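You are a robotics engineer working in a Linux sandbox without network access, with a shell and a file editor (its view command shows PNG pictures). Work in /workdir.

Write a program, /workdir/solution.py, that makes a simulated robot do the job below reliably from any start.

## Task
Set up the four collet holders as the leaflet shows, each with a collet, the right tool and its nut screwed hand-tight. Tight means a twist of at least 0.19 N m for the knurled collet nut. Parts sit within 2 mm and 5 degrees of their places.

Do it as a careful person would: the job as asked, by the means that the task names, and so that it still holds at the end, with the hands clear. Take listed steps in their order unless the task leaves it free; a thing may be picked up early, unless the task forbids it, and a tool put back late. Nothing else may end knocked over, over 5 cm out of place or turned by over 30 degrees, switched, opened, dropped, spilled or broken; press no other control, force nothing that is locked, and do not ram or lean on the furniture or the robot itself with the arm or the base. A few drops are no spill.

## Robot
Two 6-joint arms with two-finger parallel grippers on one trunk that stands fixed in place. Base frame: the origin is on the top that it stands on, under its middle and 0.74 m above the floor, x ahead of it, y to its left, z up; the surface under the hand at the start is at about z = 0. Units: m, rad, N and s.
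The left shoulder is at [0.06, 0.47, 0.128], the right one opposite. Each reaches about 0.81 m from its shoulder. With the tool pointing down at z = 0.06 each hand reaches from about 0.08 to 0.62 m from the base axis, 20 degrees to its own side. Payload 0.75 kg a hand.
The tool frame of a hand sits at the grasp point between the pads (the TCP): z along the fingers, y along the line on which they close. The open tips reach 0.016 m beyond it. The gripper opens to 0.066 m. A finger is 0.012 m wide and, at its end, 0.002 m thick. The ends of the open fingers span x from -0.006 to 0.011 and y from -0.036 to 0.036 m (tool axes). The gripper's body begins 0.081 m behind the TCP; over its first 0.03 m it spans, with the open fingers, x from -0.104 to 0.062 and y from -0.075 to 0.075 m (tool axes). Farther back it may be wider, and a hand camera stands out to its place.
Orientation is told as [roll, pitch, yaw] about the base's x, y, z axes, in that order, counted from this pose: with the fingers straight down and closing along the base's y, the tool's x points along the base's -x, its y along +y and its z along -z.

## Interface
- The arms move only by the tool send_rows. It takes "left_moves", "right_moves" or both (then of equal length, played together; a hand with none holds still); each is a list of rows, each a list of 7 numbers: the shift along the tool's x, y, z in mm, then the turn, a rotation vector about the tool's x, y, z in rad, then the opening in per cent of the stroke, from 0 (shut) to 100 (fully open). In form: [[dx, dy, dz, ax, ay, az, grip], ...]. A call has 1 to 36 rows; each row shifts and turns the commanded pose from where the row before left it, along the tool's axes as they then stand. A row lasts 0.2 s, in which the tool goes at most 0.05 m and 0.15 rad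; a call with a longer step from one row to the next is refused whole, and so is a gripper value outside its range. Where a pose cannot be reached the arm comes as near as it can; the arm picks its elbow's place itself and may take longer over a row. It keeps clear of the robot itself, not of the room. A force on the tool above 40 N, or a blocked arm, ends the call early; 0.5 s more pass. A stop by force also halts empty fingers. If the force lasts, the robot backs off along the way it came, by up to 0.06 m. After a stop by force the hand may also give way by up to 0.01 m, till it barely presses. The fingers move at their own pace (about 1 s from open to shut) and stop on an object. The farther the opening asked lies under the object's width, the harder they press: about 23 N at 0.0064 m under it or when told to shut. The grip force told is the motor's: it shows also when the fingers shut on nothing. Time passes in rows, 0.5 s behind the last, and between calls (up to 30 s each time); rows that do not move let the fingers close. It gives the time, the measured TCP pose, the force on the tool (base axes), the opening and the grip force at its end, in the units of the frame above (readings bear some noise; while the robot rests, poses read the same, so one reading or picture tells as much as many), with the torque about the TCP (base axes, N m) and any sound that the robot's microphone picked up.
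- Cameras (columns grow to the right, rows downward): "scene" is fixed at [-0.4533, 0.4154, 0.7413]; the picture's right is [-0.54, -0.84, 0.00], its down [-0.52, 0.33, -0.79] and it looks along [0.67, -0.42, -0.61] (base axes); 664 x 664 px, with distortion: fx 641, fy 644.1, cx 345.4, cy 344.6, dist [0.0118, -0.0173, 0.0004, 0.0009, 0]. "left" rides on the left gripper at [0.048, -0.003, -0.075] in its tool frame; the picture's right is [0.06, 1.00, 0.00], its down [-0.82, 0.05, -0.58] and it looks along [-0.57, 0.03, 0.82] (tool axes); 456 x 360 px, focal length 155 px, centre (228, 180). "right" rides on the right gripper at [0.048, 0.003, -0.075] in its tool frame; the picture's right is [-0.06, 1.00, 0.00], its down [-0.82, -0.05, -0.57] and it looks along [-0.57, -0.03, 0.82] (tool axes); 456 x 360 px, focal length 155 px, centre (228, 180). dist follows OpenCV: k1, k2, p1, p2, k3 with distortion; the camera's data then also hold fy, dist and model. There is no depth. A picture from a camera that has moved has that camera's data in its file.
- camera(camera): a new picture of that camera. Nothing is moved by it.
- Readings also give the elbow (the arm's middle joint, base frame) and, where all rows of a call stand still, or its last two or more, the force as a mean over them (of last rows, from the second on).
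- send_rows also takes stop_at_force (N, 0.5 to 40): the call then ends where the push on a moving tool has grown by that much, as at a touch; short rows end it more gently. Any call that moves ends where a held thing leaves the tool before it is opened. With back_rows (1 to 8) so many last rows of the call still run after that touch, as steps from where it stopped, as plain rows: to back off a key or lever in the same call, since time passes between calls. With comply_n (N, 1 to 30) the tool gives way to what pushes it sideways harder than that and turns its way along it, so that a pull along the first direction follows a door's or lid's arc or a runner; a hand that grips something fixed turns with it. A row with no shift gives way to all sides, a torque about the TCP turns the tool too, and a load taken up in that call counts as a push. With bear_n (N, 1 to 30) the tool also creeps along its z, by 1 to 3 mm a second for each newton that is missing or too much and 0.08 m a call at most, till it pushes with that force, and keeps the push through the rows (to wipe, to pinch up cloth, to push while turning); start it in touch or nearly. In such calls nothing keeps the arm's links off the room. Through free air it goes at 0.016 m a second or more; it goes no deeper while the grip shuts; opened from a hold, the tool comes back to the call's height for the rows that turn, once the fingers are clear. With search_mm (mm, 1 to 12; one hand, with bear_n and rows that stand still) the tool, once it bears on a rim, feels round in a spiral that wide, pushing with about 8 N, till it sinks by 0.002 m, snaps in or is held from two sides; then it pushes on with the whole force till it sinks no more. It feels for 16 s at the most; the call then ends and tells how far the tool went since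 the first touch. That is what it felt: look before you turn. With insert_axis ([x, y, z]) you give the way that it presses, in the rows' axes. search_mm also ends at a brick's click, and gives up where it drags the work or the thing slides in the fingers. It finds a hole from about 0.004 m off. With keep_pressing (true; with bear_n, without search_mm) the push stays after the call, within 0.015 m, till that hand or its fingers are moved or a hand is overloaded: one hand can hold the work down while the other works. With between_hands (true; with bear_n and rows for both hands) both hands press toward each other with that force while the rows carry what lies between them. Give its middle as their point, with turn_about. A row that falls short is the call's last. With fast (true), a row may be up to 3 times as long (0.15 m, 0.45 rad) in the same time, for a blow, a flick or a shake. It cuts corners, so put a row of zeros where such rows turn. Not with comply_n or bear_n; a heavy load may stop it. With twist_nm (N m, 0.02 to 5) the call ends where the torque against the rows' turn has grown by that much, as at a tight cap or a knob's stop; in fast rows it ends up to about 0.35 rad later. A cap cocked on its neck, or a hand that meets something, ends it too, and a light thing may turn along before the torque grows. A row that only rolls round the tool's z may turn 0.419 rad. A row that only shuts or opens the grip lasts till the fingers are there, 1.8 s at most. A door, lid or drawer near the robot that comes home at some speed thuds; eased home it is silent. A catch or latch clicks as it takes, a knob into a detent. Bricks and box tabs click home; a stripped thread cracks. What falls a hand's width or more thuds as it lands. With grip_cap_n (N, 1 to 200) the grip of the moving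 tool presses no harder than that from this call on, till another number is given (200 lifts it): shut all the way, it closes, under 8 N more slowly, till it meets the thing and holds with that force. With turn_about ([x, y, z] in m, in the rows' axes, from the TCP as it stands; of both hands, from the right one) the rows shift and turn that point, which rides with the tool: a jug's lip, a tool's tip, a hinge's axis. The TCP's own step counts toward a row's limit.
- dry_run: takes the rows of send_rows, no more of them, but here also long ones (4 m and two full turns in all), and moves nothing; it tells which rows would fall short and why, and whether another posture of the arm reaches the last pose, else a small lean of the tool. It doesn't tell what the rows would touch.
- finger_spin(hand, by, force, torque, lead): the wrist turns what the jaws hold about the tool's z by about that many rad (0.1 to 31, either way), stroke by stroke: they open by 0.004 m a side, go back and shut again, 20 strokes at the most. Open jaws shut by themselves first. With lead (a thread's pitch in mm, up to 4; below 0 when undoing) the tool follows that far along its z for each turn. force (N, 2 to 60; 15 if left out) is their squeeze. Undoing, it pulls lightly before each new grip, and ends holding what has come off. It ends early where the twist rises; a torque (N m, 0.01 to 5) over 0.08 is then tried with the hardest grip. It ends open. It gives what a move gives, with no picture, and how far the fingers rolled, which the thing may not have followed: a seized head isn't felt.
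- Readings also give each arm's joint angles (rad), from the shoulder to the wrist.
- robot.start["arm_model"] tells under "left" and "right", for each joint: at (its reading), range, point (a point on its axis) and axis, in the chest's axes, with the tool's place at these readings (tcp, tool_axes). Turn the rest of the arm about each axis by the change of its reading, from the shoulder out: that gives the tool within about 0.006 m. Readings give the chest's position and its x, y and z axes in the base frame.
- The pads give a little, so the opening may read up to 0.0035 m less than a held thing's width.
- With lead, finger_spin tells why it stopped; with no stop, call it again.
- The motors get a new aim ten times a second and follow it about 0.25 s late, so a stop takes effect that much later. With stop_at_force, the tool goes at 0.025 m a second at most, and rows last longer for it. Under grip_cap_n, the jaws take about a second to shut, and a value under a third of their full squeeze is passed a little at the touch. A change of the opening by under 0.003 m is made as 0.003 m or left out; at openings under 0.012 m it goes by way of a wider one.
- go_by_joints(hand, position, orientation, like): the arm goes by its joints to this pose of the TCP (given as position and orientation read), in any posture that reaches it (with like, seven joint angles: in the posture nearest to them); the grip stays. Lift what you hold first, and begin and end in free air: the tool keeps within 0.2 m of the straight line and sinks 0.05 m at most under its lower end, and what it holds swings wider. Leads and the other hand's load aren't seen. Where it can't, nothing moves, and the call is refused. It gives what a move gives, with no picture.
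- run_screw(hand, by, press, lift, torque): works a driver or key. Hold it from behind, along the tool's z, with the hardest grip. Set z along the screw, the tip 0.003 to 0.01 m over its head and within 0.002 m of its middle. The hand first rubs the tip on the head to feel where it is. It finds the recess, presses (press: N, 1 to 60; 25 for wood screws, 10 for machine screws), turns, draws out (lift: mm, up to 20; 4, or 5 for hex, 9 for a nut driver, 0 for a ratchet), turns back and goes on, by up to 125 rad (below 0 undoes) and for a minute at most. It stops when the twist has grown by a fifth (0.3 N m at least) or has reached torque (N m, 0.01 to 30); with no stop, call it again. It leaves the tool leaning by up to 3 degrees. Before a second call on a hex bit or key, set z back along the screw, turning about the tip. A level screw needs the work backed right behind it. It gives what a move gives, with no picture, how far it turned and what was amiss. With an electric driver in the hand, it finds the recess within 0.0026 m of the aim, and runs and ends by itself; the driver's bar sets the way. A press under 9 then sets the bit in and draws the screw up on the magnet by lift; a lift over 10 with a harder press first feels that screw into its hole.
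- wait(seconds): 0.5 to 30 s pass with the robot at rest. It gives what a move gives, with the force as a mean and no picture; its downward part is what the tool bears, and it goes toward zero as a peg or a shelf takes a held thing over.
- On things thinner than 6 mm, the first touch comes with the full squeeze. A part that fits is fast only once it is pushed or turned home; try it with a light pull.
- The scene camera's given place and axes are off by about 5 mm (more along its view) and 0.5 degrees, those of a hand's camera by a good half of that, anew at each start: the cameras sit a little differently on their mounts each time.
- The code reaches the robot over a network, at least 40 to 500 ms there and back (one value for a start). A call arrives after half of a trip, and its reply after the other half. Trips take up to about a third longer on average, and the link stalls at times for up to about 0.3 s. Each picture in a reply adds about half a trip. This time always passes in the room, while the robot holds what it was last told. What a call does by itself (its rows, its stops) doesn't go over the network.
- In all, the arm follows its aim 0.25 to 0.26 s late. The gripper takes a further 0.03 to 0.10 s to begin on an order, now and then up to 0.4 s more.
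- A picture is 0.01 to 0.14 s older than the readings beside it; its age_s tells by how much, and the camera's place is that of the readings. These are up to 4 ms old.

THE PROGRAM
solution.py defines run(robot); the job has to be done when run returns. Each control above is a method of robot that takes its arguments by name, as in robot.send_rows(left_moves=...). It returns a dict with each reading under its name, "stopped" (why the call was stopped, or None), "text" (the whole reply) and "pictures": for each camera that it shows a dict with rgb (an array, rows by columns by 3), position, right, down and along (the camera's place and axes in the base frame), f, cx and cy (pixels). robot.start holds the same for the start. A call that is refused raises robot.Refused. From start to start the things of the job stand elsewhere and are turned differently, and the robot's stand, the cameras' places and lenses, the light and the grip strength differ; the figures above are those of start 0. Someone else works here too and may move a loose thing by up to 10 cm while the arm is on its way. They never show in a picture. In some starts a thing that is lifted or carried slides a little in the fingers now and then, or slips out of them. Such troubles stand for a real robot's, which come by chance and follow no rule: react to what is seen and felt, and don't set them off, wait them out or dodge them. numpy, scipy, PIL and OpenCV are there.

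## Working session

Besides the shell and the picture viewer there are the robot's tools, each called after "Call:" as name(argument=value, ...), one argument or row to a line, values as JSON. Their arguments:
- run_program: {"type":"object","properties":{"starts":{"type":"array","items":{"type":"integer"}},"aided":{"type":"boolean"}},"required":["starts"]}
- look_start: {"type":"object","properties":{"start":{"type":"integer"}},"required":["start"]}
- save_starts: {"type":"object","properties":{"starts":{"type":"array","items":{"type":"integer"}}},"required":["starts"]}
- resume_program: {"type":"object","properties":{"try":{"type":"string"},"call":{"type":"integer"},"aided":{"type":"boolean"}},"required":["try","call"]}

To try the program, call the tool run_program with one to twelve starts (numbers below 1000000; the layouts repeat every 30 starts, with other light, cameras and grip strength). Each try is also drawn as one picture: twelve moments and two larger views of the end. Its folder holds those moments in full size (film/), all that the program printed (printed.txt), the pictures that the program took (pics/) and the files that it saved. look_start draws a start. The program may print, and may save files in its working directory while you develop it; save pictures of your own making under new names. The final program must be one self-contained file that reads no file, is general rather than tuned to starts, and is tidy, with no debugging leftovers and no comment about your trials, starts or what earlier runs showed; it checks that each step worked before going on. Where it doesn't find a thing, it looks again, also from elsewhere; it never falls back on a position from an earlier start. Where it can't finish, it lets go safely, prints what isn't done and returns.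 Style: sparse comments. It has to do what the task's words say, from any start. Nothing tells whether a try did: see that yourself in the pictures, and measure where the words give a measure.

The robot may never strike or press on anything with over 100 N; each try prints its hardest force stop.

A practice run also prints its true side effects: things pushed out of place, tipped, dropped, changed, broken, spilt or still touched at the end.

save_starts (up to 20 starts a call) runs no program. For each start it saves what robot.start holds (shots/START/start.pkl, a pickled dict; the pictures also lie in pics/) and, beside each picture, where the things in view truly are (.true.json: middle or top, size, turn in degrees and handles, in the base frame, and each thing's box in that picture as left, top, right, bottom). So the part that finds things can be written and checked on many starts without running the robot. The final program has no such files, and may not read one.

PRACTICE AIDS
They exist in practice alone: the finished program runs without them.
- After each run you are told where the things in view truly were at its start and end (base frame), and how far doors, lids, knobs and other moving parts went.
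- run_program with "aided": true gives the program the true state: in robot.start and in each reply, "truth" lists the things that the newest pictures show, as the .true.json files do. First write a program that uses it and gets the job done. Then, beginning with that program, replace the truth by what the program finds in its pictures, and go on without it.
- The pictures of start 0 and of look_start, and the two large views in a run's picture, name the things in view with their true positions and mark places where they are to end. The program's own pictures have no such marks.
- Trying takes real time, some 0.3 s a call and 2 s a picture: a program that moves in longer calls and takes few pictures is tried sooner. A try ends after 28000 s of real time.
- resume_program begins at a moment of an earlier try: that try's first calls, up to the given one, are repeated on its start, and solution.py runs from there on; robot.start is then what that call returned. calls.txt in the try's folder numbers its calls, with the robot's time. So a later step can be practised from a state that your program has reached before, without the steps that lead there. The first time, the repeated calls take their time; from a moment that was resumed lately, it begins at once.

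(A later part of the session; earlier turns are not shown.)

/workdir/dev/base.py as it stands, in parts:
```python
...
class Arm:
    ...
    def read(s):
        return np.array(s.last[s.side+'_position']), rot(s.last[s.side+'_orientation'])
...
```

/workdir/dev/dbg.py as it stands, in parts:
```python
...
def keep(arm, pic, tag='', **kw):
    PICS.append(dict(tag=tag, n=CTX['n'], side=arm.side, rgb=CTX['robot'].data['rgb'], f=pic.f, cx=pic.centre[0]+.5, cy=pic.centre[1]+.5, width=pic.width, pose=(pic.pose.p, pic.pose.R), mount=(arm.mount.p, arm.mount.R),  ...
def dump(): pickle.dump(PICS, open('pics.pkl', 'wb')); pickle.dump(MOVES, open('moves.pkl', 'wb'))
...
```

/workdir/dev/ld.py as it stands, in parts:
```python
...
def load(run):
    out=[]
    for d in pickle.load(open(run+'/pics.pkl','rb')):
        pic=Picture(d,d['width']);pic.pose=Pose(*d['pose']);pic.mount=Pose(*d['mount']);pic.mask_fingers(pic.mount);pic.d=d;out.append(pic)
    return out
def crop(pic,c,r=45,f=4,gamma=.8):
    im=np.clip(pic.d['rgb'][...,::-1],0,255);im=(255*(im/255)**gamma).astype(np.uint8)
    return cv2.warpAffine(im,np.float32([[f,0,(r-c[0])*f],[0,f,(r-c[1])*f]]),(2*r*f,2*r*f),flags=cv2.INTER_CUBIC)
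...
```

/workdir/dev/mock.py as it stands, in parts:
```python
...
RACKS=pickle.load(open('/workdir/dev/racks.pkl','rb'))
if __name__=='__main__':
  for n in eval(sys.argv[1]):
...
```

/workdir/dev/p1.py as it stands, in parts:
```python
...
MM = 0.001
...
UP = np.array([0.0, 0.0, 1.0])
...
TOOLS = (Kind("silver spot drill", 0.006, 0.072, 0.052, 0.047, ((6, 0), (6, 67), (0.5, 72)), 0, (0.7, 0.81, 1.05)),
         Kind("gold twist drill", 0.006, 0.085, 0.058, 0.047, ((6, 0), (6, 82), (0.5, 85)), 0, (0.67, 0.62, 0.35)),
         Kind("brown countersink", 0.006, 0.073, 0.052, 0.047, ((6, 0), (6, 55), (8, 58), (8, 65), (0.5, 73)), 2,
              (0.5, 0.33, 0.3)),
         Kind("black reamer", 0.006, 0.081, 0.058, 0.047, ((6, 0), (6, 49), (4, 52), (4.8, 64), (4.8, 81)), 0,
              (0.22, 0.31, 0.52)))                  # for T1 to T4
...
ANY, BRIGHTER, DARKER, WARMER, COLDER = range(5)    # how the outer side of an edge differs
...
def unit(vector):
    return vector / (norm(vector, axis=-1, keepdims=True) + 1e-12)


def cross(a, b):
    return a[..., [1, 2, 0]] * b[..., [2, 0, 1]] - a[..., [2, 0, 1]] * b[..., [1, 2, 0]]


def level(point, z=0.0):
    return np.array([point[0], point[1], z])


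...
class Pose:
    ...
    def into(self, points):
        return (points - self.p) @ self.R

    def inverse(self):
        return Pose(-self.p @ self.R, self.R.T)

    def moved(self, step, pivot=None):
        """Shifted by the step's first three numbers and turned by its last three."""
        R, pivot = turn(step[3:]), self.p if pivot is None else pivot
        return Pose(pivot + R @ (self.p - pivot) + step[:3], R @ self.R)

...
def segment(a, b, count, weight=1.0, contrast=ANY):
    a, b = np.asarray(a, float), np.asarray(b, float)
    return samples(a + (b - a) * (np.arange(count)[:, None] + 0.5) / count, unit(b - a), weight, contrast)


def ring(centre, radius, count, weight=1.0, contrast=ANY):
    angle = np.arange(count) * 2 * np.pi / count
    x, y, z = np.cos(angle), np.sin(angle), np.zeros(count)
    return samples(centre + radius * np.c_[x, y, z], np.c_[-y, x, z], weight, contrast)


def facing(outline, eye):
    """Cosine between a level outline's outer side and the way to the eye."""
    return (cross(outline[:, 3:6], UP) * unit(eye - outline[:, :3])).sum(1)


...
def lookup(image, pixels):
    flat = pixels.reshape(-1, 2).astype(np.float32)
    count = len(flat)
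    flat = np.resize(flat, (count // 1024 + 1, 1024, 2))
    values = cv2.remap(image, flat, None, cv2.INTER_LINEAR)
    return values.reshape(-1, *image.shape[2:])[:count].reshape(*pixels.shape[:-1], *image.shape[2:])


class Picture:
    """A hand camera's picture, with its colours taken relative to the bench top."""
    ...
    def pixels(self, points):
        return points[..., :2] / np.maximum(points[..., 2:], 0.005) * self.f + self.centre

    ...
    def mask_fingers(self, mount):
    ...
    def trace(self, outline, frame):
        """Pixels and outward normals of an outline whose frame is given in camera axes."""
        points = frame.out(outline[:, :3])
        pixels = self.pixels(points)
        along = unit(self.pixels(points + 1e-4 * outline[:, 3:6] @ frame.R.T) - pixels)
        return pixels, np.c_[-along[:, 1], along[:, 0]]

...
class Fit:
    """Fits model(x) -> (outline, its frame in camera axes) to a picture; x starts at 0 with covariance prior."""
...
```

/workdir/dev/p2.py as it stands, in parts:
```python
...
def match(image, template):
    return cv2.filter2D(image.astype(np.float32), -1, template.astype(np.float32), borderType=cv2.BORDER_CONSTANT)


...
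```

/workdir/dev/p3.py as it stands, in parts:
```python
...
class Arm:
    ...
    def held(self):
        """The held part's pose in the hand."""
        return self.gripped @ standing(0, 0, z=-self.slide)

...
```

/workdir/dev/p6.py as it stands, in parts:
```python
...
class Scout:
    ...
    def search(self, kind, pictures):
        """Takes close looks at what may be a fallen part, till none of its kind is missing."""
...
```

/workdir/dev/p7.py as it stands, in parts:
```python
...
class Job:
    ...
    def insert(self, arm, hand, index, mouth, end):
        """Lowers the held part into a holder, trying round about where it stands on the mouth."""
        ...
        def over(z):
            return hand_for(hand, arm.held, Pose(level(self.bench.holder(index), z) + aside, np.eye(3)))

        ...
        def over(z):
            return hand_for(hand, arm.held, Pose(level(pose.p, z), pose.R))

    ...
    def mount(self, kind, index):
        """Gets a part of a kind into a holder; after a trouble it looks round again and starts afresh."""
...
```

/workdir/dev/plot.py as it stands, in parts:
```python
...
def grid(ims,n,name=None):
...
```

View /workdir/v/a.png

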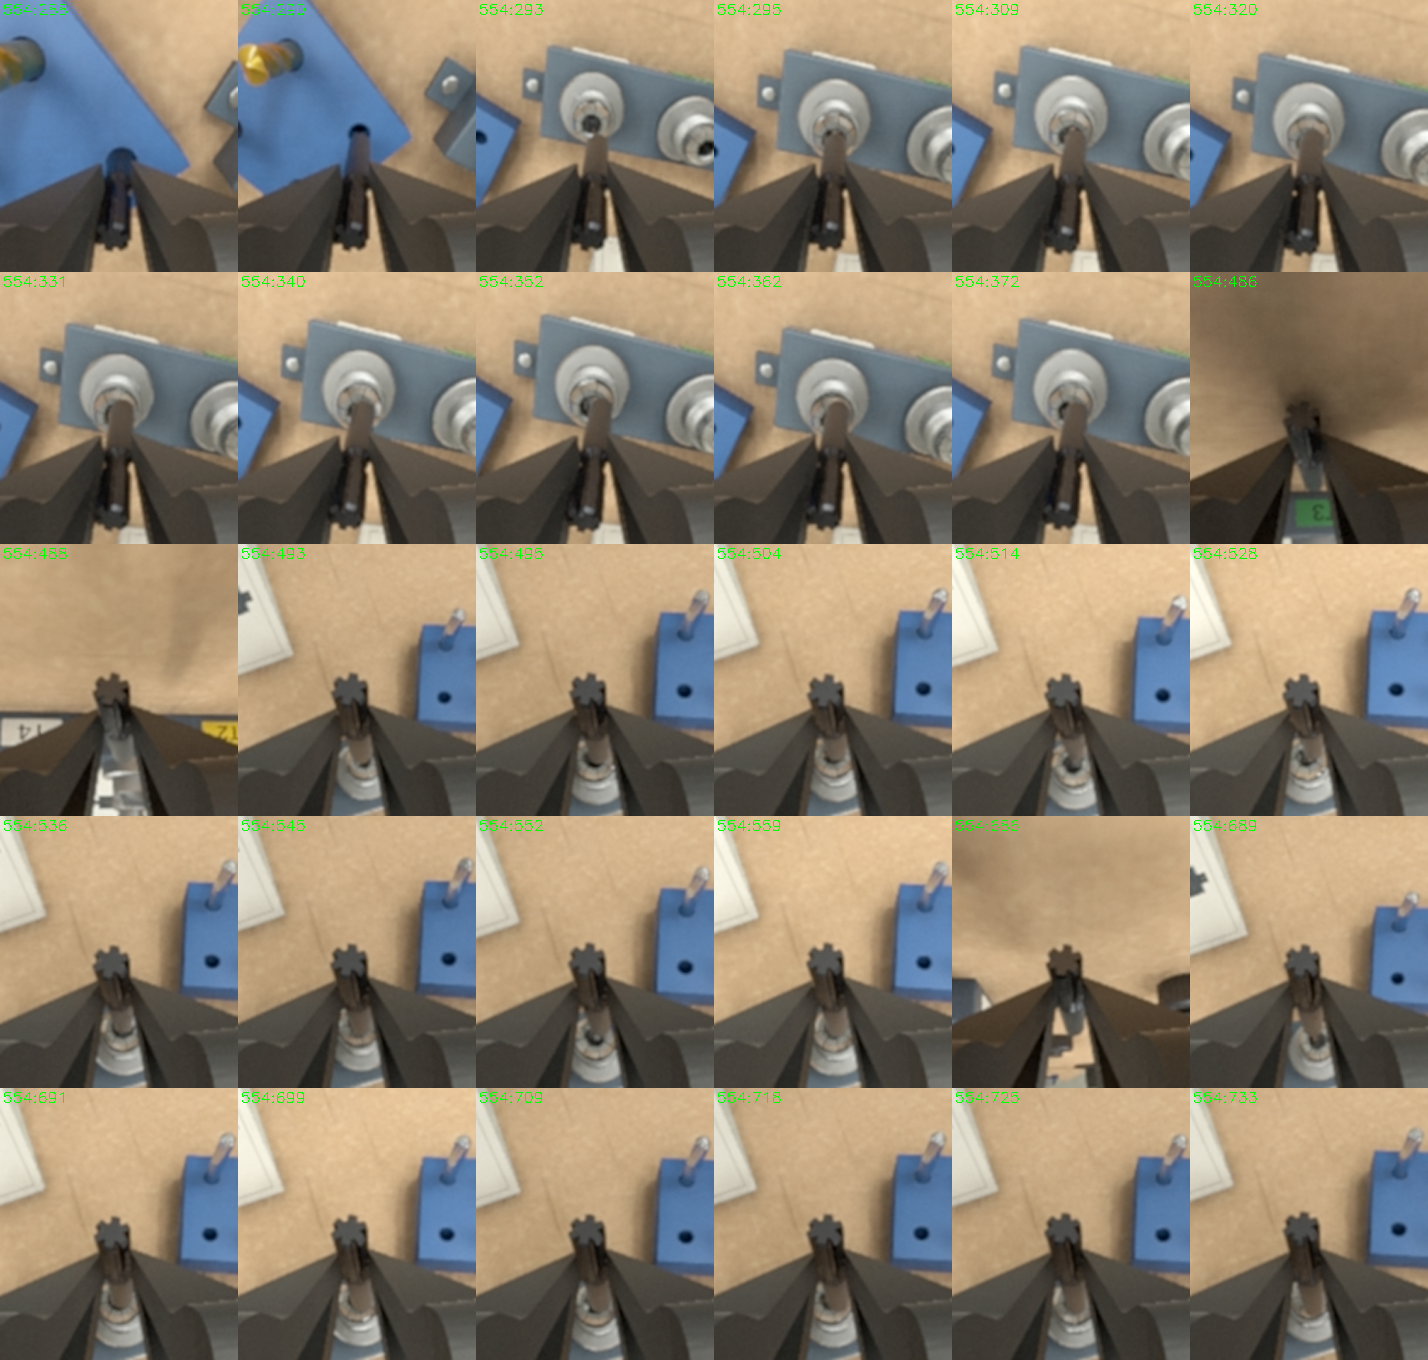

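```bash
cd /workdir && sed -n 990,1416p solution.py
```

```text
# ---------------------------------------------------------------- the bench

FEET = np.array([[0.06, 0.47, 0], [0.06, -0.47, 0]])    # of the arms
MAST = Pose(0.08 * UP, turn([0, -0.32, 0])).out(column(0.025, -0.03, 0.45, 0.012))    # the arms avoid it themselves


class Part:
    """A collet, tool or nut; its frame is on the surface under it and points along it when it lies."""

    def __init__(self, kind, frame, posture=UPRIGHT):
        self.kind, self.frame, self.posture = kind, frame, posture

    @property
    def pose(self):
        return resting(self.kind, tilt_of(self.kind, self.posture), self.frame)

    @property
    def in_block(self):
        return self.kind in TOOLS and self.posture == UPRIGHT

    def points(self):
        return self.pose.out(column(self.kind.radius, 0, self.kind.height))

    def is_near(self, place, distance):
        return norm(level(place - self.frame.p)) < distance


def fit_frame(picture, outline, frame, prior):
    """Fits a level thing's place, and its yaw if the prior has a fourth number; gives the frame and the fit."""
    def moved(x):
        return frame.moved(np.r_[x[:3], 0, 0, x[3:].sum()])

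    def model(x):
        seen = picture.pose.inverse() @ moved(x)
        return outline(seen.inverse().p), seen

    fit = Fit(picture, model, prior)
    return moved(fit.x), fit


def fit_standing(picture, part, spread, sink=MM):
    """A standing collet or nut as a picture shows it, and how well it shows."""
    def fit(posture):
        frame, found = fit_frame(picture, partial(part_outline, part.kind, posture), part.frame, [spread, spread, sink])
        return Part(part.kind, frame, posture), found.score * min(1, found.seen / 20)

    found, score = fit(part.posture)
    if part.kind is NUT and picture.steepness(found.points()) > 0.5:
        posture = INVERTED if bore_is_wide(picture, found.frame) else UPRIGHT
        if posture != part.posture:
            return fit(posture)
    return found, score


def borne_out(part, pictures):
    """Whether the steepest of some other pictures agrees; from its head, a lying collet looks like a standing one."""
    points = part.points()
    picture = max(pictures, key=lambda view: view.steepness(points), default=None)
    if part.kind is NUT or picture is None or picture.steepness(points) < 0.65:
        return True
    return fit_standing(picture, part, 4 * MM)[1] > 0.55


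def fit_block(picture, height, frame, spread):
    """A block's frame as a picture shows it, or None."""
    prior = [spread, spread, 1.3 * MM, 10 * spread]
    frame, fit = fit_frame(picture, partial(block_outline, height), Pose(level(frame.p), frame.R), prior)
    return frame if fit.score * min(1, fit.seen / 40) > 0.4 else None


class Bench:
    """What stands where."""

    def __init__(self, calibration):
        self.calibration = calibration
        self.leaflet, self.blocks, self.parts = None, {}, []
        self.loads = [[] for _ in range(4)]
        self.lifted, self.mistaken = [], []     # parts once taken up, and those that a close look did not bear out

    def holder(self, index):
        return self.calibration.rack().out(holder_place(index))

    def seat(self, index, kind, rise=0.0):
        return standing(*self.holder(index)[:2], z=kind.seat + rise)

    def rim(self, index):
        """The height of what stands highest on a holder."""
        return max([NOSE_Z] + [kind.seat + kind.height for kind in self.loads[index]])

    def cylinders(self):
        return [[(kind.radius + MM, kind.seat, kind.seat + kind.height) for kind in load] for load in self.loads]

    def missing(self, kind):
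        """How many of a kind are neither in a holder nor known to be on the bench."""
        known = [other for load in self.loads for other in load] + [part.kind for part in self.parts]
        return (1 if kind in TOOLS else 4) - known.count(kind)

    def solids(self, skip=None):
        """Points on each thing that a hand has to keep clear of."""
        rack = self.calibration.rack()
        clouds = [column(0.045, 0, 0.045, 0.01), rack.out(box(*RACK)), rack.out(box(0.02, RACK[1] + 0.015, 0.006))]
        clouds += [foot + column(0.115, 0, 0.012, 0.012) for foot in FEET]
        clouds.append(rack.out(sheet([WALL, -0.7, 0], [0, 1.4, 0], 0.45 * UP, 0.03)))
        for index, load in enumerate(self.cylinders()):
            shapes = [(FLANGE_R, RACK[2], FLANGE_Z), (NOSE_R, FLANGE_Z, NOSE_Z), *load]
            clouds += [self.holder(index) + column(*shape) for shape in shapes]
        clouds += [frame.out(box(BLOCK_HALF, BLOCK_HALF, height)) for height, frame in self.blocks.items()]
        clouds += [part.points() for part in self.parts if part is not skip]
        if self.leaflet:
            paper = sheet([-0.008, -LEAFLET_HALF, 0], [0, 2 * LEAFLET_HALF, 0], LEAFLET_TOP, 0.012)
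            clouds.append(self.leaflet.out(paper))
        return clouds

    def points(self, skip=None):
        return np.vstack(self.solids(skip))

    def bare(self, picture, clouds=()):
        """A copy of a picture without the things that are known, and without some more clouds of points."""
        picture = copy(picture)
        picture.free = picture.free.copy()
        for cloud in [MAST, *self.solids(), *clouds]:
            picture.cover(picture.pose.into(cloud))
        picture.free = cv2.erode(picture.free, np.ones((3, 3)))
        return picture

    def on_block(self, height, places):
        return height in self.blocks and within(self.blocks[height], BLOCK_HALF, BLOCK_HALF, places)

    def is_open(self, places):
        """Whether a loose part can be at a place, or at each of several."""
        rack = self.calibration.rack()
        taken = within(rack, RACK[0] + 0.004, RACK[1] + 0.004, places) | self.on_block(TOOL_BLOCK, places)
        taken |= norm(places[..., :2], axis=-1) < 0.05
        for foot in FEET:
            taken |= norm((places - foot)[..., :2], axis=-1) < 0.12
            taken |= within(standing(-0.14, foot[1]), 0.2, 0.1, places)
        if self.leaflet:
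            taken |= within(self.leaflet @ standing(0.3, 0), 0.3, LEAFLET_HALF, places)
        return within(rack, WALL - 0.07, 0.6, places) & ~taken

    def free_places(self, arm, count):
        """The roomiest places on an arm's half of the bench."""
        places = lattice([0.27, 0.16 * arm.sign, 0], 0.21, 0.03).reshape(-1, 3)
        room = cKDTree(self.points()[:, :2]).query(places[:, :2])[0]
        rating = np.minimum(room, 0.1) - 0.15 * norm(places - [0.25, 0.2 * arm.sign, 0], axis=1)
        return [places[k] for k in np.argsort(-rating) if room[k] > 0.045 and self.is_open(places[k])][:count]

    def note_parts(self, pictures, doubted=(), least=0.58):
        """Adds the standing collets and nuts that the pictures show, except where some doubted ones were."""
        for kind, z in ((NUT, 0.018), (COLLET, 0.034)):
            seen = [(picture.steepness(place[None]), place, picture)
                    for picture in pictures for place in spots(picture, kind, z) if self.is_open(place)]
            for steepness, place, picture in sorted(seen, key=lambda sighting: -sighting[0]):
                near = (part.is_near(place, 0.6 * part.kind.radius + kind.radius) for part in [*self.parts, *doubted])
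                if steepness > 0.55 and not any(near):
                    floor = 0.010 if self.on_block(COLLET_BLOCK, place) else 0.0
                    part, score = fit_standing(picture, Part(kind, standing(*place[:2], z=floor)), 4 * MM)
                    if score > least and borne_out(part, [other for other in pictures if other is not picture]):
                        self.parts.append(part)

    def note_blocks(self, pictures):
        """Finds the blocks; the one with the tools lies to the right of the rack."""
        for frame in guess_blocks(pictures):
            height = TOOL_BLOCK if self.calibration.rack().into(frame.p)[1] < 0 else COLLET_BLOCK
            picture = max(pictures, key=lambda view: view.steepness(frame.p[None]))
            self.blocks[height] = fit_block(picture, height, frame, 5 * MM) or frame

    def note_tools(self, pictures):
        """Tells the tools in the block apart by their colours."""
        holes = self.blocks[TOOL_BLOCK].out(BLOCK_HOLES) + 0.007 * UP
        colours = [tip_colour(pictures, hole) for hole in holes]
        if any(colour is None for colour in colours):
            return
        waiting = [kind for kind in TOOLS if self.missing(kind)]
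        gaps = [{None: min(colour_gap(colour, BLOCK_COLOUR), colour_gap(colour, BENCH_COLOUR)),
                 **{kind: colour_gap(colour, kind.colour) for kind in waiting}} for colour in colours]

        def cost(order):
            absent = set(waiting) - set(order) - {part.kind for part in self.lifted}
            return sum(gap[kind] for gap, kind in zip(gaps, order)) + 2 * len(absent)

        order = min(permutations(waiting + [None] * 4, 4), key=cost)
        self.parts += [Part(kind, Pose(hole, np.eye(3))) for hole, kind in zip(holes, order) if kind]

    def note_lying(self, picture, kind, place):
        """Adds and gives the part that a close picture shows lying near a place, if it does."""
        score, frame = guess_lying([self.bare(picture)], kind, self.is_open, place, 0.07, MM)
        if score < 0.5:
            return None
        if kind in TOOLS and not tip_ahead(picture, kind, frame.shifted(kind.radius * UP)):
            frame = frame @ standing(0, 0, np.pi)
        self.parts.append(Part(kind, frame, LYING))
        return self.parts[-1]

    def locate(self, picture, part, spread):
        """Corrects a standing part's place from a close picture; tells whether it is there."""
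        if part.in_block:
            old = self.blocks[TOOL_BLOCK]
            new = fit_block(picture, TOOL_BLOCK, old, spread)
            if new:
                self.blocks[TOOL_BLOCK] = new
                for other in self.parts:
                    if other.in_block:
                        other.frame = Pose(new.out(old.into(other.frame.p)), other.frame.R)
            return new is not None
        found, score = fit_standing(picture, part, spread, min(spread, 2 * MM))
        there = score > (0.33 if part.kind is NUT else 0.48)
        if there:
            part.frame, part.posture = found.frame, found.posture
        return there

    def seated_height(self, picture, index, kind):
        """How far a collet or nut stands above its seat in a holder, or None where none shows."""
        frame, fit = fit_frame(picture, partial(part_outline, kind, UPRIGHT), self.seat(index, kind), [MM, MM, 4 * MM])
        return frame.p[2] - kind.seat if fit.score > 0.48 else None

    def shows_collet(self, picture, index):
        height = self.seated_height(picture, index, COLLET)
        return height is not None and abs(height) < 3 * MM


# ---------------------------------------------------------------- planning

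SPINS = np.arange(24) * 15 * DEG
MARGINS = (0.012, 0.005)

# held: the part's pose in the hand; take, put: the hand's poses; stop: its posture if it is set down on the way.
Plan = namedtuple("Plan", "arm part held take put stop")


def hold_on(kind, lean, at=None):
    """A part's pose in a hand that leans against its axis and holds it at some height above its foot."""
    R = attitude(0, lean)
    pad = PAD * [0.5, 1, 1] if kind is NUT else PAD
    return Pose((at or kind.hold) * UP - R @ pad, R).inverse()


def hand_for(like, held, pose):
    """The hand's pose nearest to a given one that has the held part at a pose."""
    R = turn(cross(like.R @ held.R[:, 2], pose.R[:, 2])) @ like.R
    return Pose(pose.p - R @ held.p, R)


def opening_for(kind):
    return 2 * kind.radius + (0.016 if kind is NUT else 0.02)


def spun(pose, spins=SPINS):
    return [pose @ standing(0, 0, spin) for spin in spins]


def headway(part, hand):
    """How far a hand has to rise from its grip for the fingertips to clear the part."""
    return part.points()[:, 2].max() + 0.007 + TIP - hand.p[2]


def hand_gap(hand, opening, points):
    """Room between the hand and some points or the bench; the fingers' share counts double."""
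    def gap(*spans):
        return np.sqrt(sum(np.maximum(np.maximum(low - v, v - high), 0) ** 2 for v, low, high in spans).min(initial=1))

    x, y, z = hand.into(points).T
    y, depth = abs(y), np.clip(TIP - z, 0, 0.097)
    fingers = gap((x, -MM - 0.16 * depth, 7 * MM + 0.3 * depth), (z, -0.081, TIP),
                  (y, opening / 2, opening / 2 + np.minimum(3 * MM + 0.55 * depth, 0.042)))
    body = gap((x, -0.104, 0.062), (y, 0, 0.075), (z, -0.22, -0.081))
    camera = gap((x, 0.03, 0.066), (y, 0, 0.025), (z, -0.1, -0.07))
    bench = hand.out(np.array(list(product((-0.104, 0.066), (-0.075, 0.075), [-0.075]))))[:, 2].min()
    return min(2 * fingers, body, camera, bench)


def travel_gap(hand, opening, load, points):
    """Room for a hand on its way; load is the kind that it holds and its pose in the hand, or None."""
    points = points[norm(points - hand.p, axis=1) < 0.28]
    gap = min(hand_gap(hand, opening, points), 2 * (hand.p[2] - TIP))
    if load:
        kind, pose = load[0], hand @ load[1]
        local = pose.into(points)
        sideways = np.maximum(norm(local[:, :2], axis=1) - kind.radius, 0)
        lengthways = local[:, 2] - np.clip(local[:, 2], 0, kind.height)
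        gap = min(gap, np.hypot(2 * sideways, lengthways).min(initial=1), pose.p[2])
    return gap


class Planner:
    """Finds grips and clear ways, and keeps the idle arm out of them."""

    def __init__(self, bench, arms):
        self.bench, self.arms = bench, arms

    def nearest_arms(self, place):
        return sorted(self.arms, key=lambda arm: norm(arm.shoulder - place))

    def route(self, arm, goal, opening, load=None, skip=None, before=()):
        """Poses up, across and down to a goal that keep clear of everything, or None."""
        start, points = before[-1] if before else arm.pose, self.bench.points(skip)
        a, b = arm.polar(start), arm.polar(goal)
        shares = np.linspace(0, 1, int((abs(b - a) / [0.06, 0.03, 1, 0.1, 0.1, 0.1]).max()) + 3)
        tight = []
        for rise, pull in product((0, 0.03, 0.06, 0.1, 0.15), (0, 0.05, 0.12, -0.08)):
            across = []
            for share in shares:
                way = a + (b - a) * share
                way[1] = max(way[1] - pull * np.sin(np.pi * share), min(way[1], 0.24))
                way[2] = max(a[2], b[2]) + rise
                across.append(arm.above(arm.from_polar(*way), 0))
            gap = min(travel_gap(pose, opening, load, points) for pose in across)
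            corners = [start, across[0], *across, across[-1], goal]
            poses = [pose for p, q in zip(corners, corners[1:]) for pose in straight(p, q)]
            if gap > 0.035 and arm.can_follow([*before, *poses]):
                return poses
            if 0.008 < gap <= 0.035:
                tight.append((gap, poses))
        tight.sort(key=lambda option: -option[0])
        return next((poses for _, poses in tight[:8] if arm.can_follow([*before, *poses])), None)

    def make_way(self, arm):
        for other in self.arms:
            if other is not arm:
                self.park(other)

    def park(self, arm):
        goal = Pose([0.30, 0.47 * arm.sign, 0.28], attitude(0))
        if norm(arm.pose.p - goal.p) > 0.05:
            arm.follow(self.route(arm, goal, arm.opening) or straight(arm.pose, goal))

    def travel(self, arm, goal, skip=None):
        self.make_way(arm)
        poses = self.route(arm, goal, arm.opening or arm.width, arm.part and (arm.part.kind, arm.held), skip)
        if poses is None:
            raise Trouble("there is no clear way")
        arm.follow(poses)

    def best_hand(self, arm, poses, held, opening, rise, margin, skip=None, square=False):
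        """The clearest hand pose that has the held part at one of some poses and can be come down to."""
        points, rated = self.bench.points(skip), []
        points = points[norm(points - poses[0].p, axis=1) < 0.33]
        for pose in poses:
            hand = pose @ held.inverse()
            if abs(hand.R[2, 1]) < 0.05 and hand.R[2, 2] < -0.45 and arm.headroom(hand) > rise:
                yaw = abs(arm.polar(hand)[3])
                gap = min(hand_gap(hand.shifted(z * UP), opening, points) for z in (0, 0.015, 0.035, 0.06))
                if gap > margin and yaw < 2.8:
                    along_rack = abs(hand.R[:, 1] @ self.bench.calibration.rack().R[:, 1])
                    rated.append((min(gap, 0.025) - 0.003 * yaw + 0.012 * along_rack * square, hand))
        rated.sort(key=lambda option: -option[0])
        if rated:
            self.make_way(arm)
        return next((hand for _, hand in rated[:10] if arm.can_reach(hand, rise)), None)

    def seat_hand(self, arm, index, kind, held, margin):
        seat = self.bench.seat(index, kind, 4 * MM)
        rise = self.bench.rim(index) + 0.012 - seat.p[2]
        return self.best_hand(arm, spun(seat), held, opening_for(kind), rise, margin, square=True)

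    def take_hand(self, arm, part, held, margin):
        return self.best_hand(arm, spun(part.pose), held, opening_for(part.kind), 0.07, margin, part)

    def connects(self, plan, rise):
        """Whether there are ways to the part and from there to above where it goes."""
        arm, part, held, take, put, _ = plan
        self.make_way(arm)
        there = self.route(arm, arm.above(take, headway(part, take) + 0.035), opening_for(part.kind), None, part)
        return there and self.route(arm, arm.above(put, rise), 2 * part.kind.radius, (part.kind, held), part,
                                    [*there, take, take.shifted(0.045 * UP)])

    def direct(self, parts, index):
        """A plan that brings one of some parts straight to a holder."""
        seats = {}
        for margin, part in product(MARGINS, parts):
            kind = part.kind
            if part.posture == UPRIGHT:
                leans = (0, 10, -10, 20, 30, 38, 45, 52) + (() if kind in TOOLS else (-20, -30))
            else:
                leans = (-46, -52, 54, 60) if kind in TOOLS else ()
            for lean, arm in product(leans, self.nearest_arms(self.bench.holder(index))):
                held = hold_on(kind, lean * DEG)
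                if (arm, lean, margin) not in seats:
                    seats[arm, lean, margin] = self.seat_hand(arm, index, kind, held, margin)
                put = seats[arm, lean, margin]
                plan = Plan(arm, part, held, put and self.take_hand(arm, part, held, margin), put, None)
                if plan.take and self.connects(plan, self.bench.rim(index) + 0.026 - kind.seat):
                    return plan
        return None

    def rest_hands(self, arm, part, held, tilt, margin):
        """Hand poses that set a held part down at roomy places; one that will lie is laid so that it can be raised."""
        kind, lies = part.kind, abs(np.cos(tilt)) < 0.7
        sideways = np.radians([[90], [-90], [120], [-120], [60], [-60], [150], [-150], [180], [30], [-30]])
        for place, yaws in product(self.bench.free_places(arm, 4), sideways if lies else [SPINS]):
            frames = [standing(*place[:2], bearing(arm.shoulder - place) + yaw) for yaw in yaws]
            poses = [pose for frame in frames for pose in spun(resting(kind, tilt, frame), (0, np.pi))]
            hand = self.best_hand(arm, poses, held, opening_for(kind), 0.06, margin, part)
            laid = Part(kind, frames[0], LYING)
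            if hand and (not lies or self.take_hand(arm, laid, hold_on(kind, -46 * DEG), margin)):
                yield hand

    def relay(self, parts):
        """A plan that sets one of some parts down at a roomy place, turned toward upright where that can be."""
        for raised, margin, part in product((1, 0), MARGINS, parts):
            kind, posture = part.kind, part.posture - raised
            if posture < (LYING if kind in TOOLS else UPRIGHT):
                continue
            tilt = tilt_of(kind, posture) + 10 * DEG * raised
            halfway = (tilt + tilt_of(kind, part.posture)) / 2
            heights = (0.5, 0.3, 0.7, 0.13, 0.87) if kind in TOOLS else (0.5,)
            for arm, share, lean, side in product(self.nearest_arms(part.frame.p), heights, (4, 9, -15, 20), (-1, 1)):
                held = hold_on(kind, side * halfway + lean * DEG, share * kind.height)
                take = self.take_hand(arm, part, held, margin)
                for put in self.rest_hands(arm, part, held, tilt, margin) if take else ():
                    plan = Plan(arm, part, held, take, put, posture)
                    if self.connects(plan, 0.06):
                        return plan
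        return None

    def plan(self, kind, index):
        """The next move toward having a part of a kind in a holder; the outer holders get the outer parts."""
        waiting = [other for other, load in enumerate(self.bench.loads) if kind not in load]
        side = 1 if index == min(waiting) else -1
        parts = [part for part in self.bench.parts if part.kind is kind]
        parts.sort(key=lambda part: -side * part.frame.p[1])
        plan = self.direct(parts, index) or self.relay(parts)
        if plan is None:
            raise Trouble(f"no {kind.name} is within reach" if parts else f"no {kind.name} was found")
        return plan
```

```bash
cd /workdir && cat dev/t33.py dev/ld.py dev/cl.py dev/ed.py; ls -la runs/022_start44/pics.pkl
```

```text
import sys,re;sys.path.insert(0,'/workdir/dev')
from ld import *
K={k.name:k for k in TOOLS}
def shank_outline(kind,eye):
    out=unit(level(eye));side=cross(UP,out)*kind.radius
    foot=ring(0.5*MM*UP,kind.radius,36,1.5,COLDER)[::-1].copy();foot[:,3:6]*=-1
    foot=ring(0.5*MM*UP,kind.radius,36,1.5,COLDER);foot[:,6]*=facing(foot,eye)>0.05
    return np.vstack([foot,segment(side,side+.03*UP,14,1,COLDER),segment(-side+.03*UP,-side,14,1,COLDER)])
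ims=[];rows=[]
for run in sys.argv[1:]:
    segs={}
    for seg in open(run+'/log.txt').read().split('PLAN ')[1:]:
        if seg.split()[0] in('gold','brown') and 'TRUTH over' in seg:
            s=re.split(r'\nERR|\nTROUBLE',seg)[0];ns=[int(n) for n in re.findall(r'fit rack pic (\d+)',s)]
            e=re.search(r'\nERR.*?\[(.*?)\] tilt \[(.*?)\]',seg)
            segs[ns[0]]=(ns[:-1] if e else ns,s.count('BLOCKED'),e and e.group(1),re.search(r'lean (\S+)',seg).group(1))
    want={n:k for k,v in segs.items() for n in v[0]};res={}
    for pic in each(run,lambda d:d['n'] in want):
        name,p,R=pic.d['held'];kind=K[name];held=Pose(p,R);pivot=held.out(kind.hold*UP)
        def model(x):
            frame=pic.mount.inverse()@held.moved(np.r_[0,0,0,cross(held.R[:,2],-(x[0]*cross(np.array([0,1.,0]),held.R[:,2])+x[1]*np.array([0,1.,0])))/kind.hold],pivot)
            return shank_outline(kind,frame.inverse().p),frame
        f=Fit(pic,model,[2*MM,1.5*MM]);t=[t for t in pic.d['truth'] if t['name']==name.split(' ',1)[1]]
        res.setdefault(want[pic.d['n']],[name[:4]]).append('(%.1f,%.1f s%.1f t%s)'%(f.x[0]/MM,f.x[1]/MM,f.score,t[0]['tilt'] if t else '?'))
        if segs[want[pic.d['n']]][1] and len(ims)<24 and len(res[want[pic.d['n']]])<5:
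            o,fr=model(f.x);uv,_=pic.trace(o,fr);c=uv[:36].mean(0).round()+[0,10];im=crop(pic,c,26,4)
            for (a,b),w in zip((uv-c+26)*4,o[:,6]):
                if w: cv2.circle(im,(int(a),int(b)),1,(0,255,0),-1)
            ims.append(im)
    for k,v in res.items(): print(run[5:8]+run[14:],'l'+segs[k][3],'B%d'%segs[k][1],' '.join(v[:6]),'E',' '.join('%.1f'%float(z) for z in segs[k][2].split()) if segs[k][2] else '')
grid(ims,6,'v/a.png')
import sys,pickle,glob,time; sys.path.insert(0,'/workdir/dev')
from p3 import *
from t1 import show
from plot import grid
def load(run):
    out=[]
    for d in pickle.load(open(run+'/pics.pkl','rb')):
        pic=Picture(d,d['width']);pic.pose=Pose(*d['pose']);pic.mount=Pose(*d['mount']);pic.mask_fingers(pic.mount);pic.d=d;out.append(pic)
    return out
def crop(pic,c,r=45,f=4,gamma=.8):
    im=np.clip(pic.d['rgb'][...,::-1],0,255);im=(255*(im/255)**gamma).astype(np.uint8)
    return cv2.warpAffine(im,np.float32([[f,0,(r-c[0])*f],[0,f,(r-c[1])*f]]),(2*r*f,2*r*f),flags=cv2.INTER_CUBIC)
def each(run,keep=lambda d:True):
    for d in pickle.load(open(run+'/pics.pkl','rb')):
        if keep(d):
            pic=Picture(d,d['width']);pic.pose=Pose(*d['pose']);pic.mount=Pose(*d['mount']);pic.mask_fingers(pic.mount);pic.d=d;yield pic
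import sys;sys.path.insert(0,'/workdir/dev')
import pickle,cv2,numpy as np
from plot import grid
# cl.py run:n,n run:n,n ... env B=cx,cy,rx,ry,f,cols
import os
cx,cy,rx,ry,f,cols=eval(os.environ.get('B','228,160,35,70,4,6'))
ims=[]
for a in sys.argv[1:]:
    run,ns=a.split(':');D={d['n']:d for d in pickle.load(open(f'/workdir/runs/{run}/pics.pkl','rb'))}
    for n in ns.split(','):
        im=D[int(n)]['rgb'][...,::-1];im=(255*(im/255)**.7).astype(np.uint8)
        im=cv2.resize(im[max(0,cy-ry):cy+ry,cx-rx:cx+rx],None,fx=f,fy=f,interpolation=cv2.INTER_CUBIC).copy();cv2.putText(im,run[9:]+':'+n,(2,14),0,.5,(0,255,0));ims.append(im)
grid(ims,cols,'/workdir/v/a.png')
def sub(f,*pairs):
    s=open('/workdir/dev/'+f).read()
    for a,b in zip(pairs[::2],pairs[1::2]):
        assert a in s,(f,a)
        s=s.replace(a,b)
    open('/workdir/dev/'+f,'w').write(s)
-rw-r--r-- 1 agent agent 75744276 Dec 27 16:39 runs/022_start44/pics.pkl
```

```bash
cd /workdir && cat > dev/an16.py <<'E'
import sys,re,collections,numpy as np
R=collections.defaultdict(list)
for run in sys.argv[1:]:
    for seg in open(run+'/log.txt').read().split('PLAN ')[1:]:
        m=re.match(r'(.*?) (\d) (\w+) posture (\d) stop (\S+) lean (\S+)',seg)
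        if m[1] in('collet','nut') or m[5]!='None': continue
        g=re.search(r'TRUTH gripped.*tilt (\d+) mine (\d+)',seg);l=re.search(r'TRUTH lifted.*tilt (\d+) mine (\d+)',seg);o=re.search(r'TRUTH over.*tilt (\d+) mine (\d+)',seg)
        w=re.search(r'held .* w (\S+)',seg);y=re.search(r'held .* y (\S+)',seg)
        if o and w: R[m[1]].append('l%s:w%.1f y%s t%s/%s/%s%s'%(m[6],float(w[1])*1000,y[1],g and g[1],l and l[1],o[1],' B%d'%seg.count('BLOCKED') if 'BLOCKED' in seg else ''))
for k,v in R.items(): print(k,' | '.join(v),'\n')
E
python3 dev/an16.py runs/020_start* runs/022_start*
```

```text
black reamer l-0:w10.0 y0.4 t0/0/1 | l-0:w9.7 y-0.6 t1/1/1 B1 | l-0:w9.9 y0.5 t0/0/0 | l-0:w10.2 y-0.8 t1/1/1 | l-0:w9.7 y-0.4 t1/1/1 | l-0:w10.0 y0.8 t0/0/1 | l-0:w9.9 y-0.1 t1/1/1 | l-0:w10.2 y0.2 t1/1/0 | l-0:w9.9 y0.5 t0/0/1 | l-0:w9.8 y0.5 t0/0/1 | l-0:w9.9 y0.3 t1/0/0 | l-0:w9.9 y0.7 t0/0/1 | l-0:w9.6 y0.8 t0/1/1 | l-0:w10.1 y0.1 t0/1/0 | l-0:w10.0 y-0.2 t0/0/0 | l-0:w9.7 y-0.2 t0/0/0 | l-0:w9.9 y-1.2 t0/0/0 | l-0:w9.8 y0.4 t0/0/1 | l-0:w9.9 y-0.3 t0/1/1 | l-0:w9.9 y0.6 t1/1/1 | l-0:w9.7 y0.5 t0/0/0 | l-0:w10.0 y-0.0 t1/1/1 | l-0:w10.0 y0.1 t0/0/0 | l-0:w9.8 y1.1 t1/1/1 

brown countersink l-0:w12.6 y0.5 t1/1/1 | l-0:w12.5 y1.2 t1/1/2 | l10:w12.6 y-0.1 t0/1/1 B1 | l-0:w12.6 y0.4 t1/1/1 | l-0:w12.9 y0.5 t1/1/1 | l-0:w13.0 y0.3 t0/1/0 | l10:w12.6 y0.8 t1/1/2 B2 | l-0:w12.5 y0.2 t0/0/1 | l-0:w12.4 y-0.1 t0/0/1 | l-0:w12.6 y0.8 t1/1/1 | l-0:w13.4 y1.4 t2/2/2 | l-0:w12.9 y0.2 t0/1/2 | l10:w12.9 y0.2 t1/1/1 | l-0:w13.1 y-0.4 t0/1/0 | l-0:w12.4 y0.1 t0/2/2 | l-0:w12.3 y-0.6 t1/1/1 | l-0:w13.4 y0.8 t0/1/1 | l-0:w12.9 y0.9 t1/1/2 B8 | l-46:w14.8 y-0.9 t88/87/2 | l-0:w12.3 y0.2 t1/1/1 | l-0:w12.3 y-0.6 t0/1/1 | l-0:w13.0 y0.2 t0/1/1 B3 | l-0:w12.6 y0.4 t0/1/2 B2 | l-0:w12.9 y-0.4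 t0/1/0 | l-0:w12.6 y-0.2 t0/0/0 

silver spot drill l30:w10.7 y0.7 t0/0/0 | l10:w10.5 y-0.3 t0/1/1 | l30:w10.5 y-0.9 t0/0/0 B2 | l20:w10.5 y-0.0 t0/0/0 | l20:w10.5 y-0.1 t0/0/0 | l38:w10.9 y0.1 t1/1/1 | l45:w10.9 y-0.4 t1/1/1 | l30:w10.9 y-0.6 t1/0/1 | l20:w10.9 y0.7 t1/1/1 | l20:w10.9 y-1.1 t1/1/1 B1 | l20:w10.9 y-0.2 t0/1/0 | l30:w10.5 y1.0 t1/1/1 | l30:w10.5 y0.4 t1/1/0 | l38:w10.6 y0.1 t0/0/1 | l10:w10.6 y-0.0 t0/0/1 | l20:w10.8 y-0.5 t0/0/0 | l30:w10.9 y0.2 t1/1/1 | l10:w10.6 y-0.2 t0/0/1 | l10:w11.0 y-1.1 t1/1/1 B1 | l-10:w10.8 y-0.1 t0/0/0 | l-0:w10.6 y-0.9 t1/1/0 | l20:w10.8 y0.6 t1/0/1 | l30:w10.7 y0.7 t0/1/0 | l20:w10.5 y0.4 t0/1/1 

gold twist drill l10:w10.7 y-1.1 t0/1/2 | l-0:w10.5 y-0.1 t0/0/0 | l30:w10.8 y-0.1 t1/1/0 B1 | l-0:w10.5 y-0.2 t0/0/1 | l-0:w10.5 y0.4 t1/1/1 | l20:w10.8 y-0.6 t1/1/0 | l30:w10.5 y-0.2 t0/1/0 | l10:w10.6 y0.1 t0/1/0 | l-0:w10.7 y0.8 t0/0/0 B2 | l-0:w10.9 y0.2 t0/0/0 | l-0:w10.6 y-0.1 t0/0/0 | l20:w10.5 y-0.2 t1/1/0 | l30:w10.8 y0.7 t1/1/1 | l20:w10.6 y-0.9 t1/1/0 | l-0:w10.6 y0.8 t0/1/0 | l-0:w10.6 y-0.3 t0/0/0 | l-10:w10.6 y-0.6 t1/1/0 | l-0:w10.6 y-1.0 t1/1/1 | l-0:w10.6 y0.0 t1/1/0 | l-0:w10.6 y-0.9 t0/1/2 B2 | l-0:w10.7 y-0.2 t0/0/0 | l-0:w10.7 y-0.3 t1/1/0 | l20:w10.8 y-0.8 t0/0/1 | l-0:w10.9 y-0.3 t0/0/1 
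```

```bash
cd /workdir && cat > dev/t34.py <<'E'
# cache crops of held-tool pictures
import sys,re;sys.path.insert(0,'/workdir/dev')
from ld import *
out=[]
for run in sys.argv[1:]:
    want={}
    for seg in open(run+'/log.txt').read().split('PLAN ')[1:]:
        if seg.split()[0] in('gold','brown','black','silver') and 'TRUTH over' in seg:
            s=re.split(r'\nERR|\nTROUBLE',seg)[0];ns=[int(n) for n in re.findall(r'fit rack pic (\d+)',s)]
            e=re.search(r'\nERR.*?\[(.*?)\] tilt \[(.*?)\]',seg)
            ns=ns[:-1] if e else ns
            for i,n in enumerate(ns): want[n]=dict(run=run[5:8]+run[14:],key=ns[0],i=i+1,B=s.count('BLOCKED'),E=e and [float(z) for z in e[1].split()],lean=int(float(re.search(r'lean (\S+)',seg)[1])))
    D=pickle.load(open(run+'/pics.pkl','rb'))
    for a,b in zip(D,D[1:]):
        if b['n'] in want and want[b['n']]['i']==1 and a['held']: want[a['n']]=dict(want[b['n']],i=0)
    out+=[dict(d,**want[d['n']]) for d in D if d['n'] in want]
pickle.dump(out,open('/workdir/dev/held.pkl','wb'));print(len(out))
E
OMP_NUM_THREADS=1 timeout 300 python3 dev/t34.py runs/020_start* runs/022_start*
cat > dev/t35.py <<'E'
import sys,re;sys.path.insert(0,'/workdir/dev')
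from ld import *
K={k.name:k for k in TOOLS}
def pics(keep):
    for d in pickle.load(open('/workdir/dev/held.pkl','rb')):
        if keep(d):
            pic=Picture(d,d['width']);pic.pose=Pose(*d['pose']);pic.mount=Pose(*d['mount']);pic.mask_fingers(pic.mount);pic.d=d;yield pic
if __name__=='__main__':
    ims=[];cnt={}
    for pic in pics(lambda d:d['i']<3):
        name,p,R=pic.d['held'];k=(name,pic.d['run']);cnt.setdefault(name,[])
        if k not in cnt[name]: cnt[name].append(k)
        if cnt[name].index(k) in (1,6,11):
            c=pic.pixels(pic.mount.into(Pose(p,R).out(0.012*UP))).round();ims.append((name,crop(pic,c,19,4)))
    grid([im for _,im in sorted(ims,key=lambda a:a[0])],9,'v/a.png')
E
OMP_NUM_THREADS=1 timeout 300 python3 dev/t35.py
```

```text
316
```

View /workdir/v/a.png

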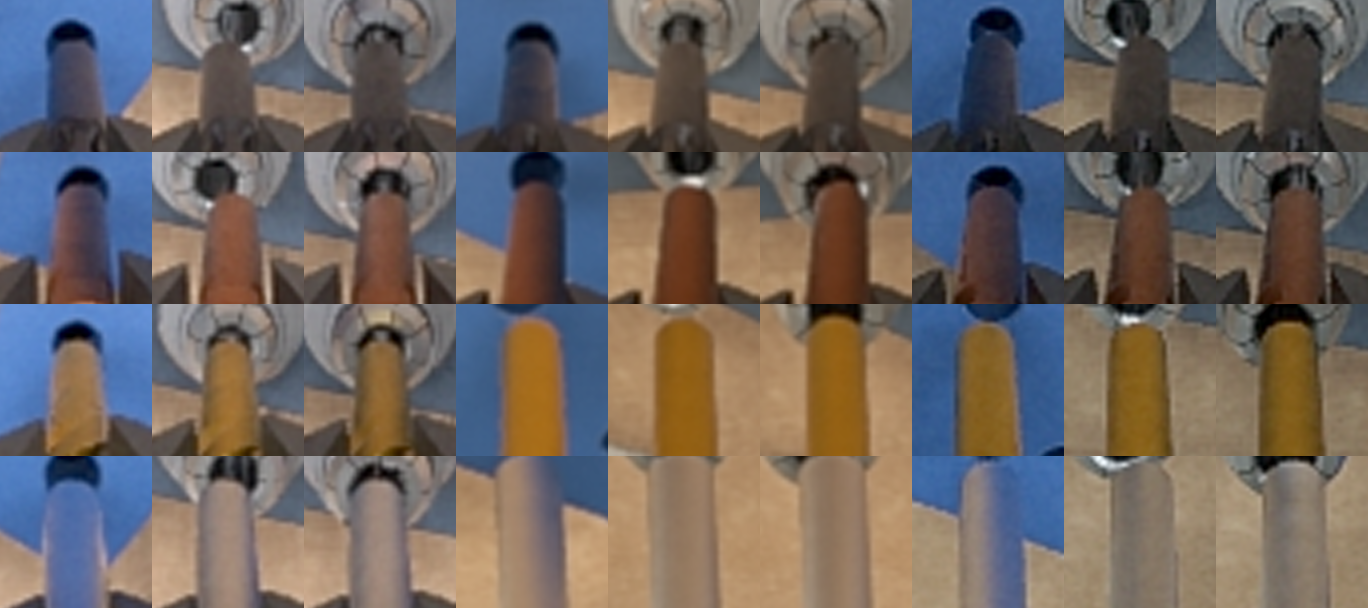

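```bash
cd /workdir && cat > dev/t36.py <<'E'
import sys,re;sys.path.insert(0,'/workdir/dev')
from t35 import *
from copy import copy
Y=np.array([0,1.,0])
def shank_outline(radius,eye):
    side=cross(UP,unit(level(eye)))*radius
    foot=ring(np.zeros(3),radius,36,1.5,BRIGHTER);foot[:,6]*=facing(foot,eye)>0.1
    low,high=2*MM*UP,0.03*UP
    return np.vstack([foot,segment(side+low,side+high,14,1,BRIGHTER),segment(high-side,low-side,14,1,BRIGHTER)])
def fit_shank(pic,mount,kind,held,sat=0.5):
    pivot=held.out(kind.hold*UP)
    def tilted(x): return held.moved(np.r_[0,0,0,(x[0]*Y+x[1]*cross(Y,held.R[:,2]))/kind.hold],pivot)
    def model(x):
        frame=mount.inverse()@tilted(x)
        return shank_outline(kind.radius+x[2],frame.inverse().p),frame
    middle=(mount.inverse()@held).out(np.outer(np.linspace(.008,.024,9),UP))
    own=np.median(lookup(pic.colour,pic.pixels(middle)),0)
    view=copy(pic);view.colour=np.repeat(0.4*np.tanh(norm(np.log(pic.colour/own),axis=2,keepdims=True)/sat),3,2)
    return Fit(view,model,[2*MM,2*MM,.3*MM]),view,model
if __name__=='__main__':
    res={};ims=[]
    for pic in pics(lambda d:d['i']>0):
        d=pic.d;name,p,R=d['held'];f,view,model=fit_shank(pic,pic.mount,K[name],Pose(p,R))
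        t=[t for t in d['truth'] if t['name']==name.split(' ',1)[1]]
        res.setdefault((name[:5],d['run'],d['key'],d['lean'],d['B'],str(d['E'])),[]).append((*(f.x/MM),f.score,t[0]['tilt'] if t else -1))
        if d['B'] and d['i']<5 and len(ims)<45:
            o,fr=model(f.x);uv,_=pic.trace(o,fr);c=uv[:36].mean(0).round()+[0,8];im=crop(pic,c,19,4)
            for (a,b),w in zip((uv-c+19)*4,o[:,6]):
                if w: cv2.circle(im,(int(a),int(b)),1,(0,255,0),-1)
            ims.append(im)
    grid(ims,9,'v/a.png')
    for name in('black','brown','gold ','silve'):
        V=[(k,np.array(v)) for k,v in res.items() if k[0]==name]
        a=np.array([v[0] for k,v in V]);b=np.array([v[1] for k,v in V])
        print(name,'high mean',a.mean(0).round(2),'sd',a.std(0).round(2),'| low-high mean',(b-a).mean(0)[:4].round(2),'sd',(b-a).std(0)[:2].round(2),'min score %.2f'%min(a[:,3].min(),b[:,3].min()))
        for k,v in V:
            if k[4]: print('   ',k[1],'l%d B%d'%k[3:5],' '.join('(%.1f,%.1f s%.1f t%d)'%(r[0],r[1],r[3],r[4]) for r in v))
E
OMP_NUM_THREADS=1 timeout 300 python3 dev/t36.py
```

```text
black high mean [-0.9   0.01 -0.57  0.69  0.71] sd [0.74 0.5  0.12 0.12 0.45] | low-high mean [0.97 0.23 0.1  0.03] sd [1.6 0.7] min score 0.42
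    02021 l0 B1 (-1.3,0.0 s0.7 t1) (-0.3,-0.3 s0.6 t1) (0.2,-0.6 s0.6 t0)
brown high mean [-1.7   0.43 -0.36  0.72  1.12] sd [0.93 0.68 0.17 0.17 0.59] | low-high mean [ 0.34 -0.06  0.04 -0.11] sd [0.55 0.38] min score 0.38
    02023 l10 B1 (-1.9,1.3 s0.9 t1) (-0.9,1.4 s0.7 t2) (-0.2,0.1 s0.7 t2)
    02046 l10 B2 (-2.9,1.2 s0.8 t1) (-3.3,1.3 s0.6 t2) (-3.4,1.0 s0.8 t3) (-3.1,-0.7 s0.7 t2)
    02244 l0 B8 (-2.0,1.1 s0.9 t2) (-1.4,1.1 s0.6 t2) (-1.2,2.5 s0.6 t3) (-0.4,1.2 s0.4 t2) (2.9,1.2 s0.4 t5) (3.4,0.7 s0.5 t5) (1.4,0.5 s0.4 t8) (-0.9,0.4 s0.4 t10) (1.9,0.1 s0.4 t11)
    02252 l0 B3 (-2.8,0.3 s0.9 t2) (-2.1,0.4 s0.7 t1) (-3.1,-2.8 s0.7 t3) (-3.2,-3.1 s0.7 t3) (-1.1,-3.0 s0.6 t3)
    02255 l0 B2 (-2.7,0.7 s0.9 t2) (-1.5,0.8 s0.7 t2) (-1.0,0.4 s0.8 t1) (-1.5,-1.1 s0.6 t1)
gold  high mean [-2.09 -0.41 -0.37  0.42  1.33] sd [0.84 0.94 0.23 0.08 0.62] | low-high mean [ 0.27  0.06  0.06 -0.07] sd [0.75 2.04] min score 0.19
    02023 l30 B1 (-2.5,-0.2 s0.5 t2) (-2.2,0.5 s0.4 t1) (-2.3,-0.1 s0.4 t1)
    02054 l0 B2 (-1.6,-1.2 s0.3 t0) (-0.9,-0.1 s0.3 t1) (-1.5,-2.0 s0.3 t0) (-0.9,-2.9 s0.3 t1)
    02247 l0 B2 (-2.3,-0.5 s0.4 t2) (-2.3,-1.9 s0.3 t1) (-3.2,-0.3 s0.4 t2) (-3.1,-1.8 s0.4 t1)
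silve high mean [-1.1  -0.05 -0.02  0.59  1.08] sd [0.8  0.86 0.18 0.16 0.7 ] | low-high mean [-0.22 -0.12  0.02  0.01] sd [0.67 0.29] min score 0.32
    02023 l30 B2 (-1.5,0.7 s0.5 t2) (-1.3,-0.1 s0.5 t0) (-0.9,1.1 s0.8 t1) (-1.3,0.4 s0.7 t1)
    0206 l20 B1 (1.6,-0.7 s0.6 t2) (-1.4,-0.7 s0.7 t1) (-0.7,-0.5 s0.6 t0)
    02245 l10 B1 (-2.1,-1.1 s0.4 t2) (-1.2,-1.4 s0.3 t1) (-1.3,-0.6 s0.3 t0)
```

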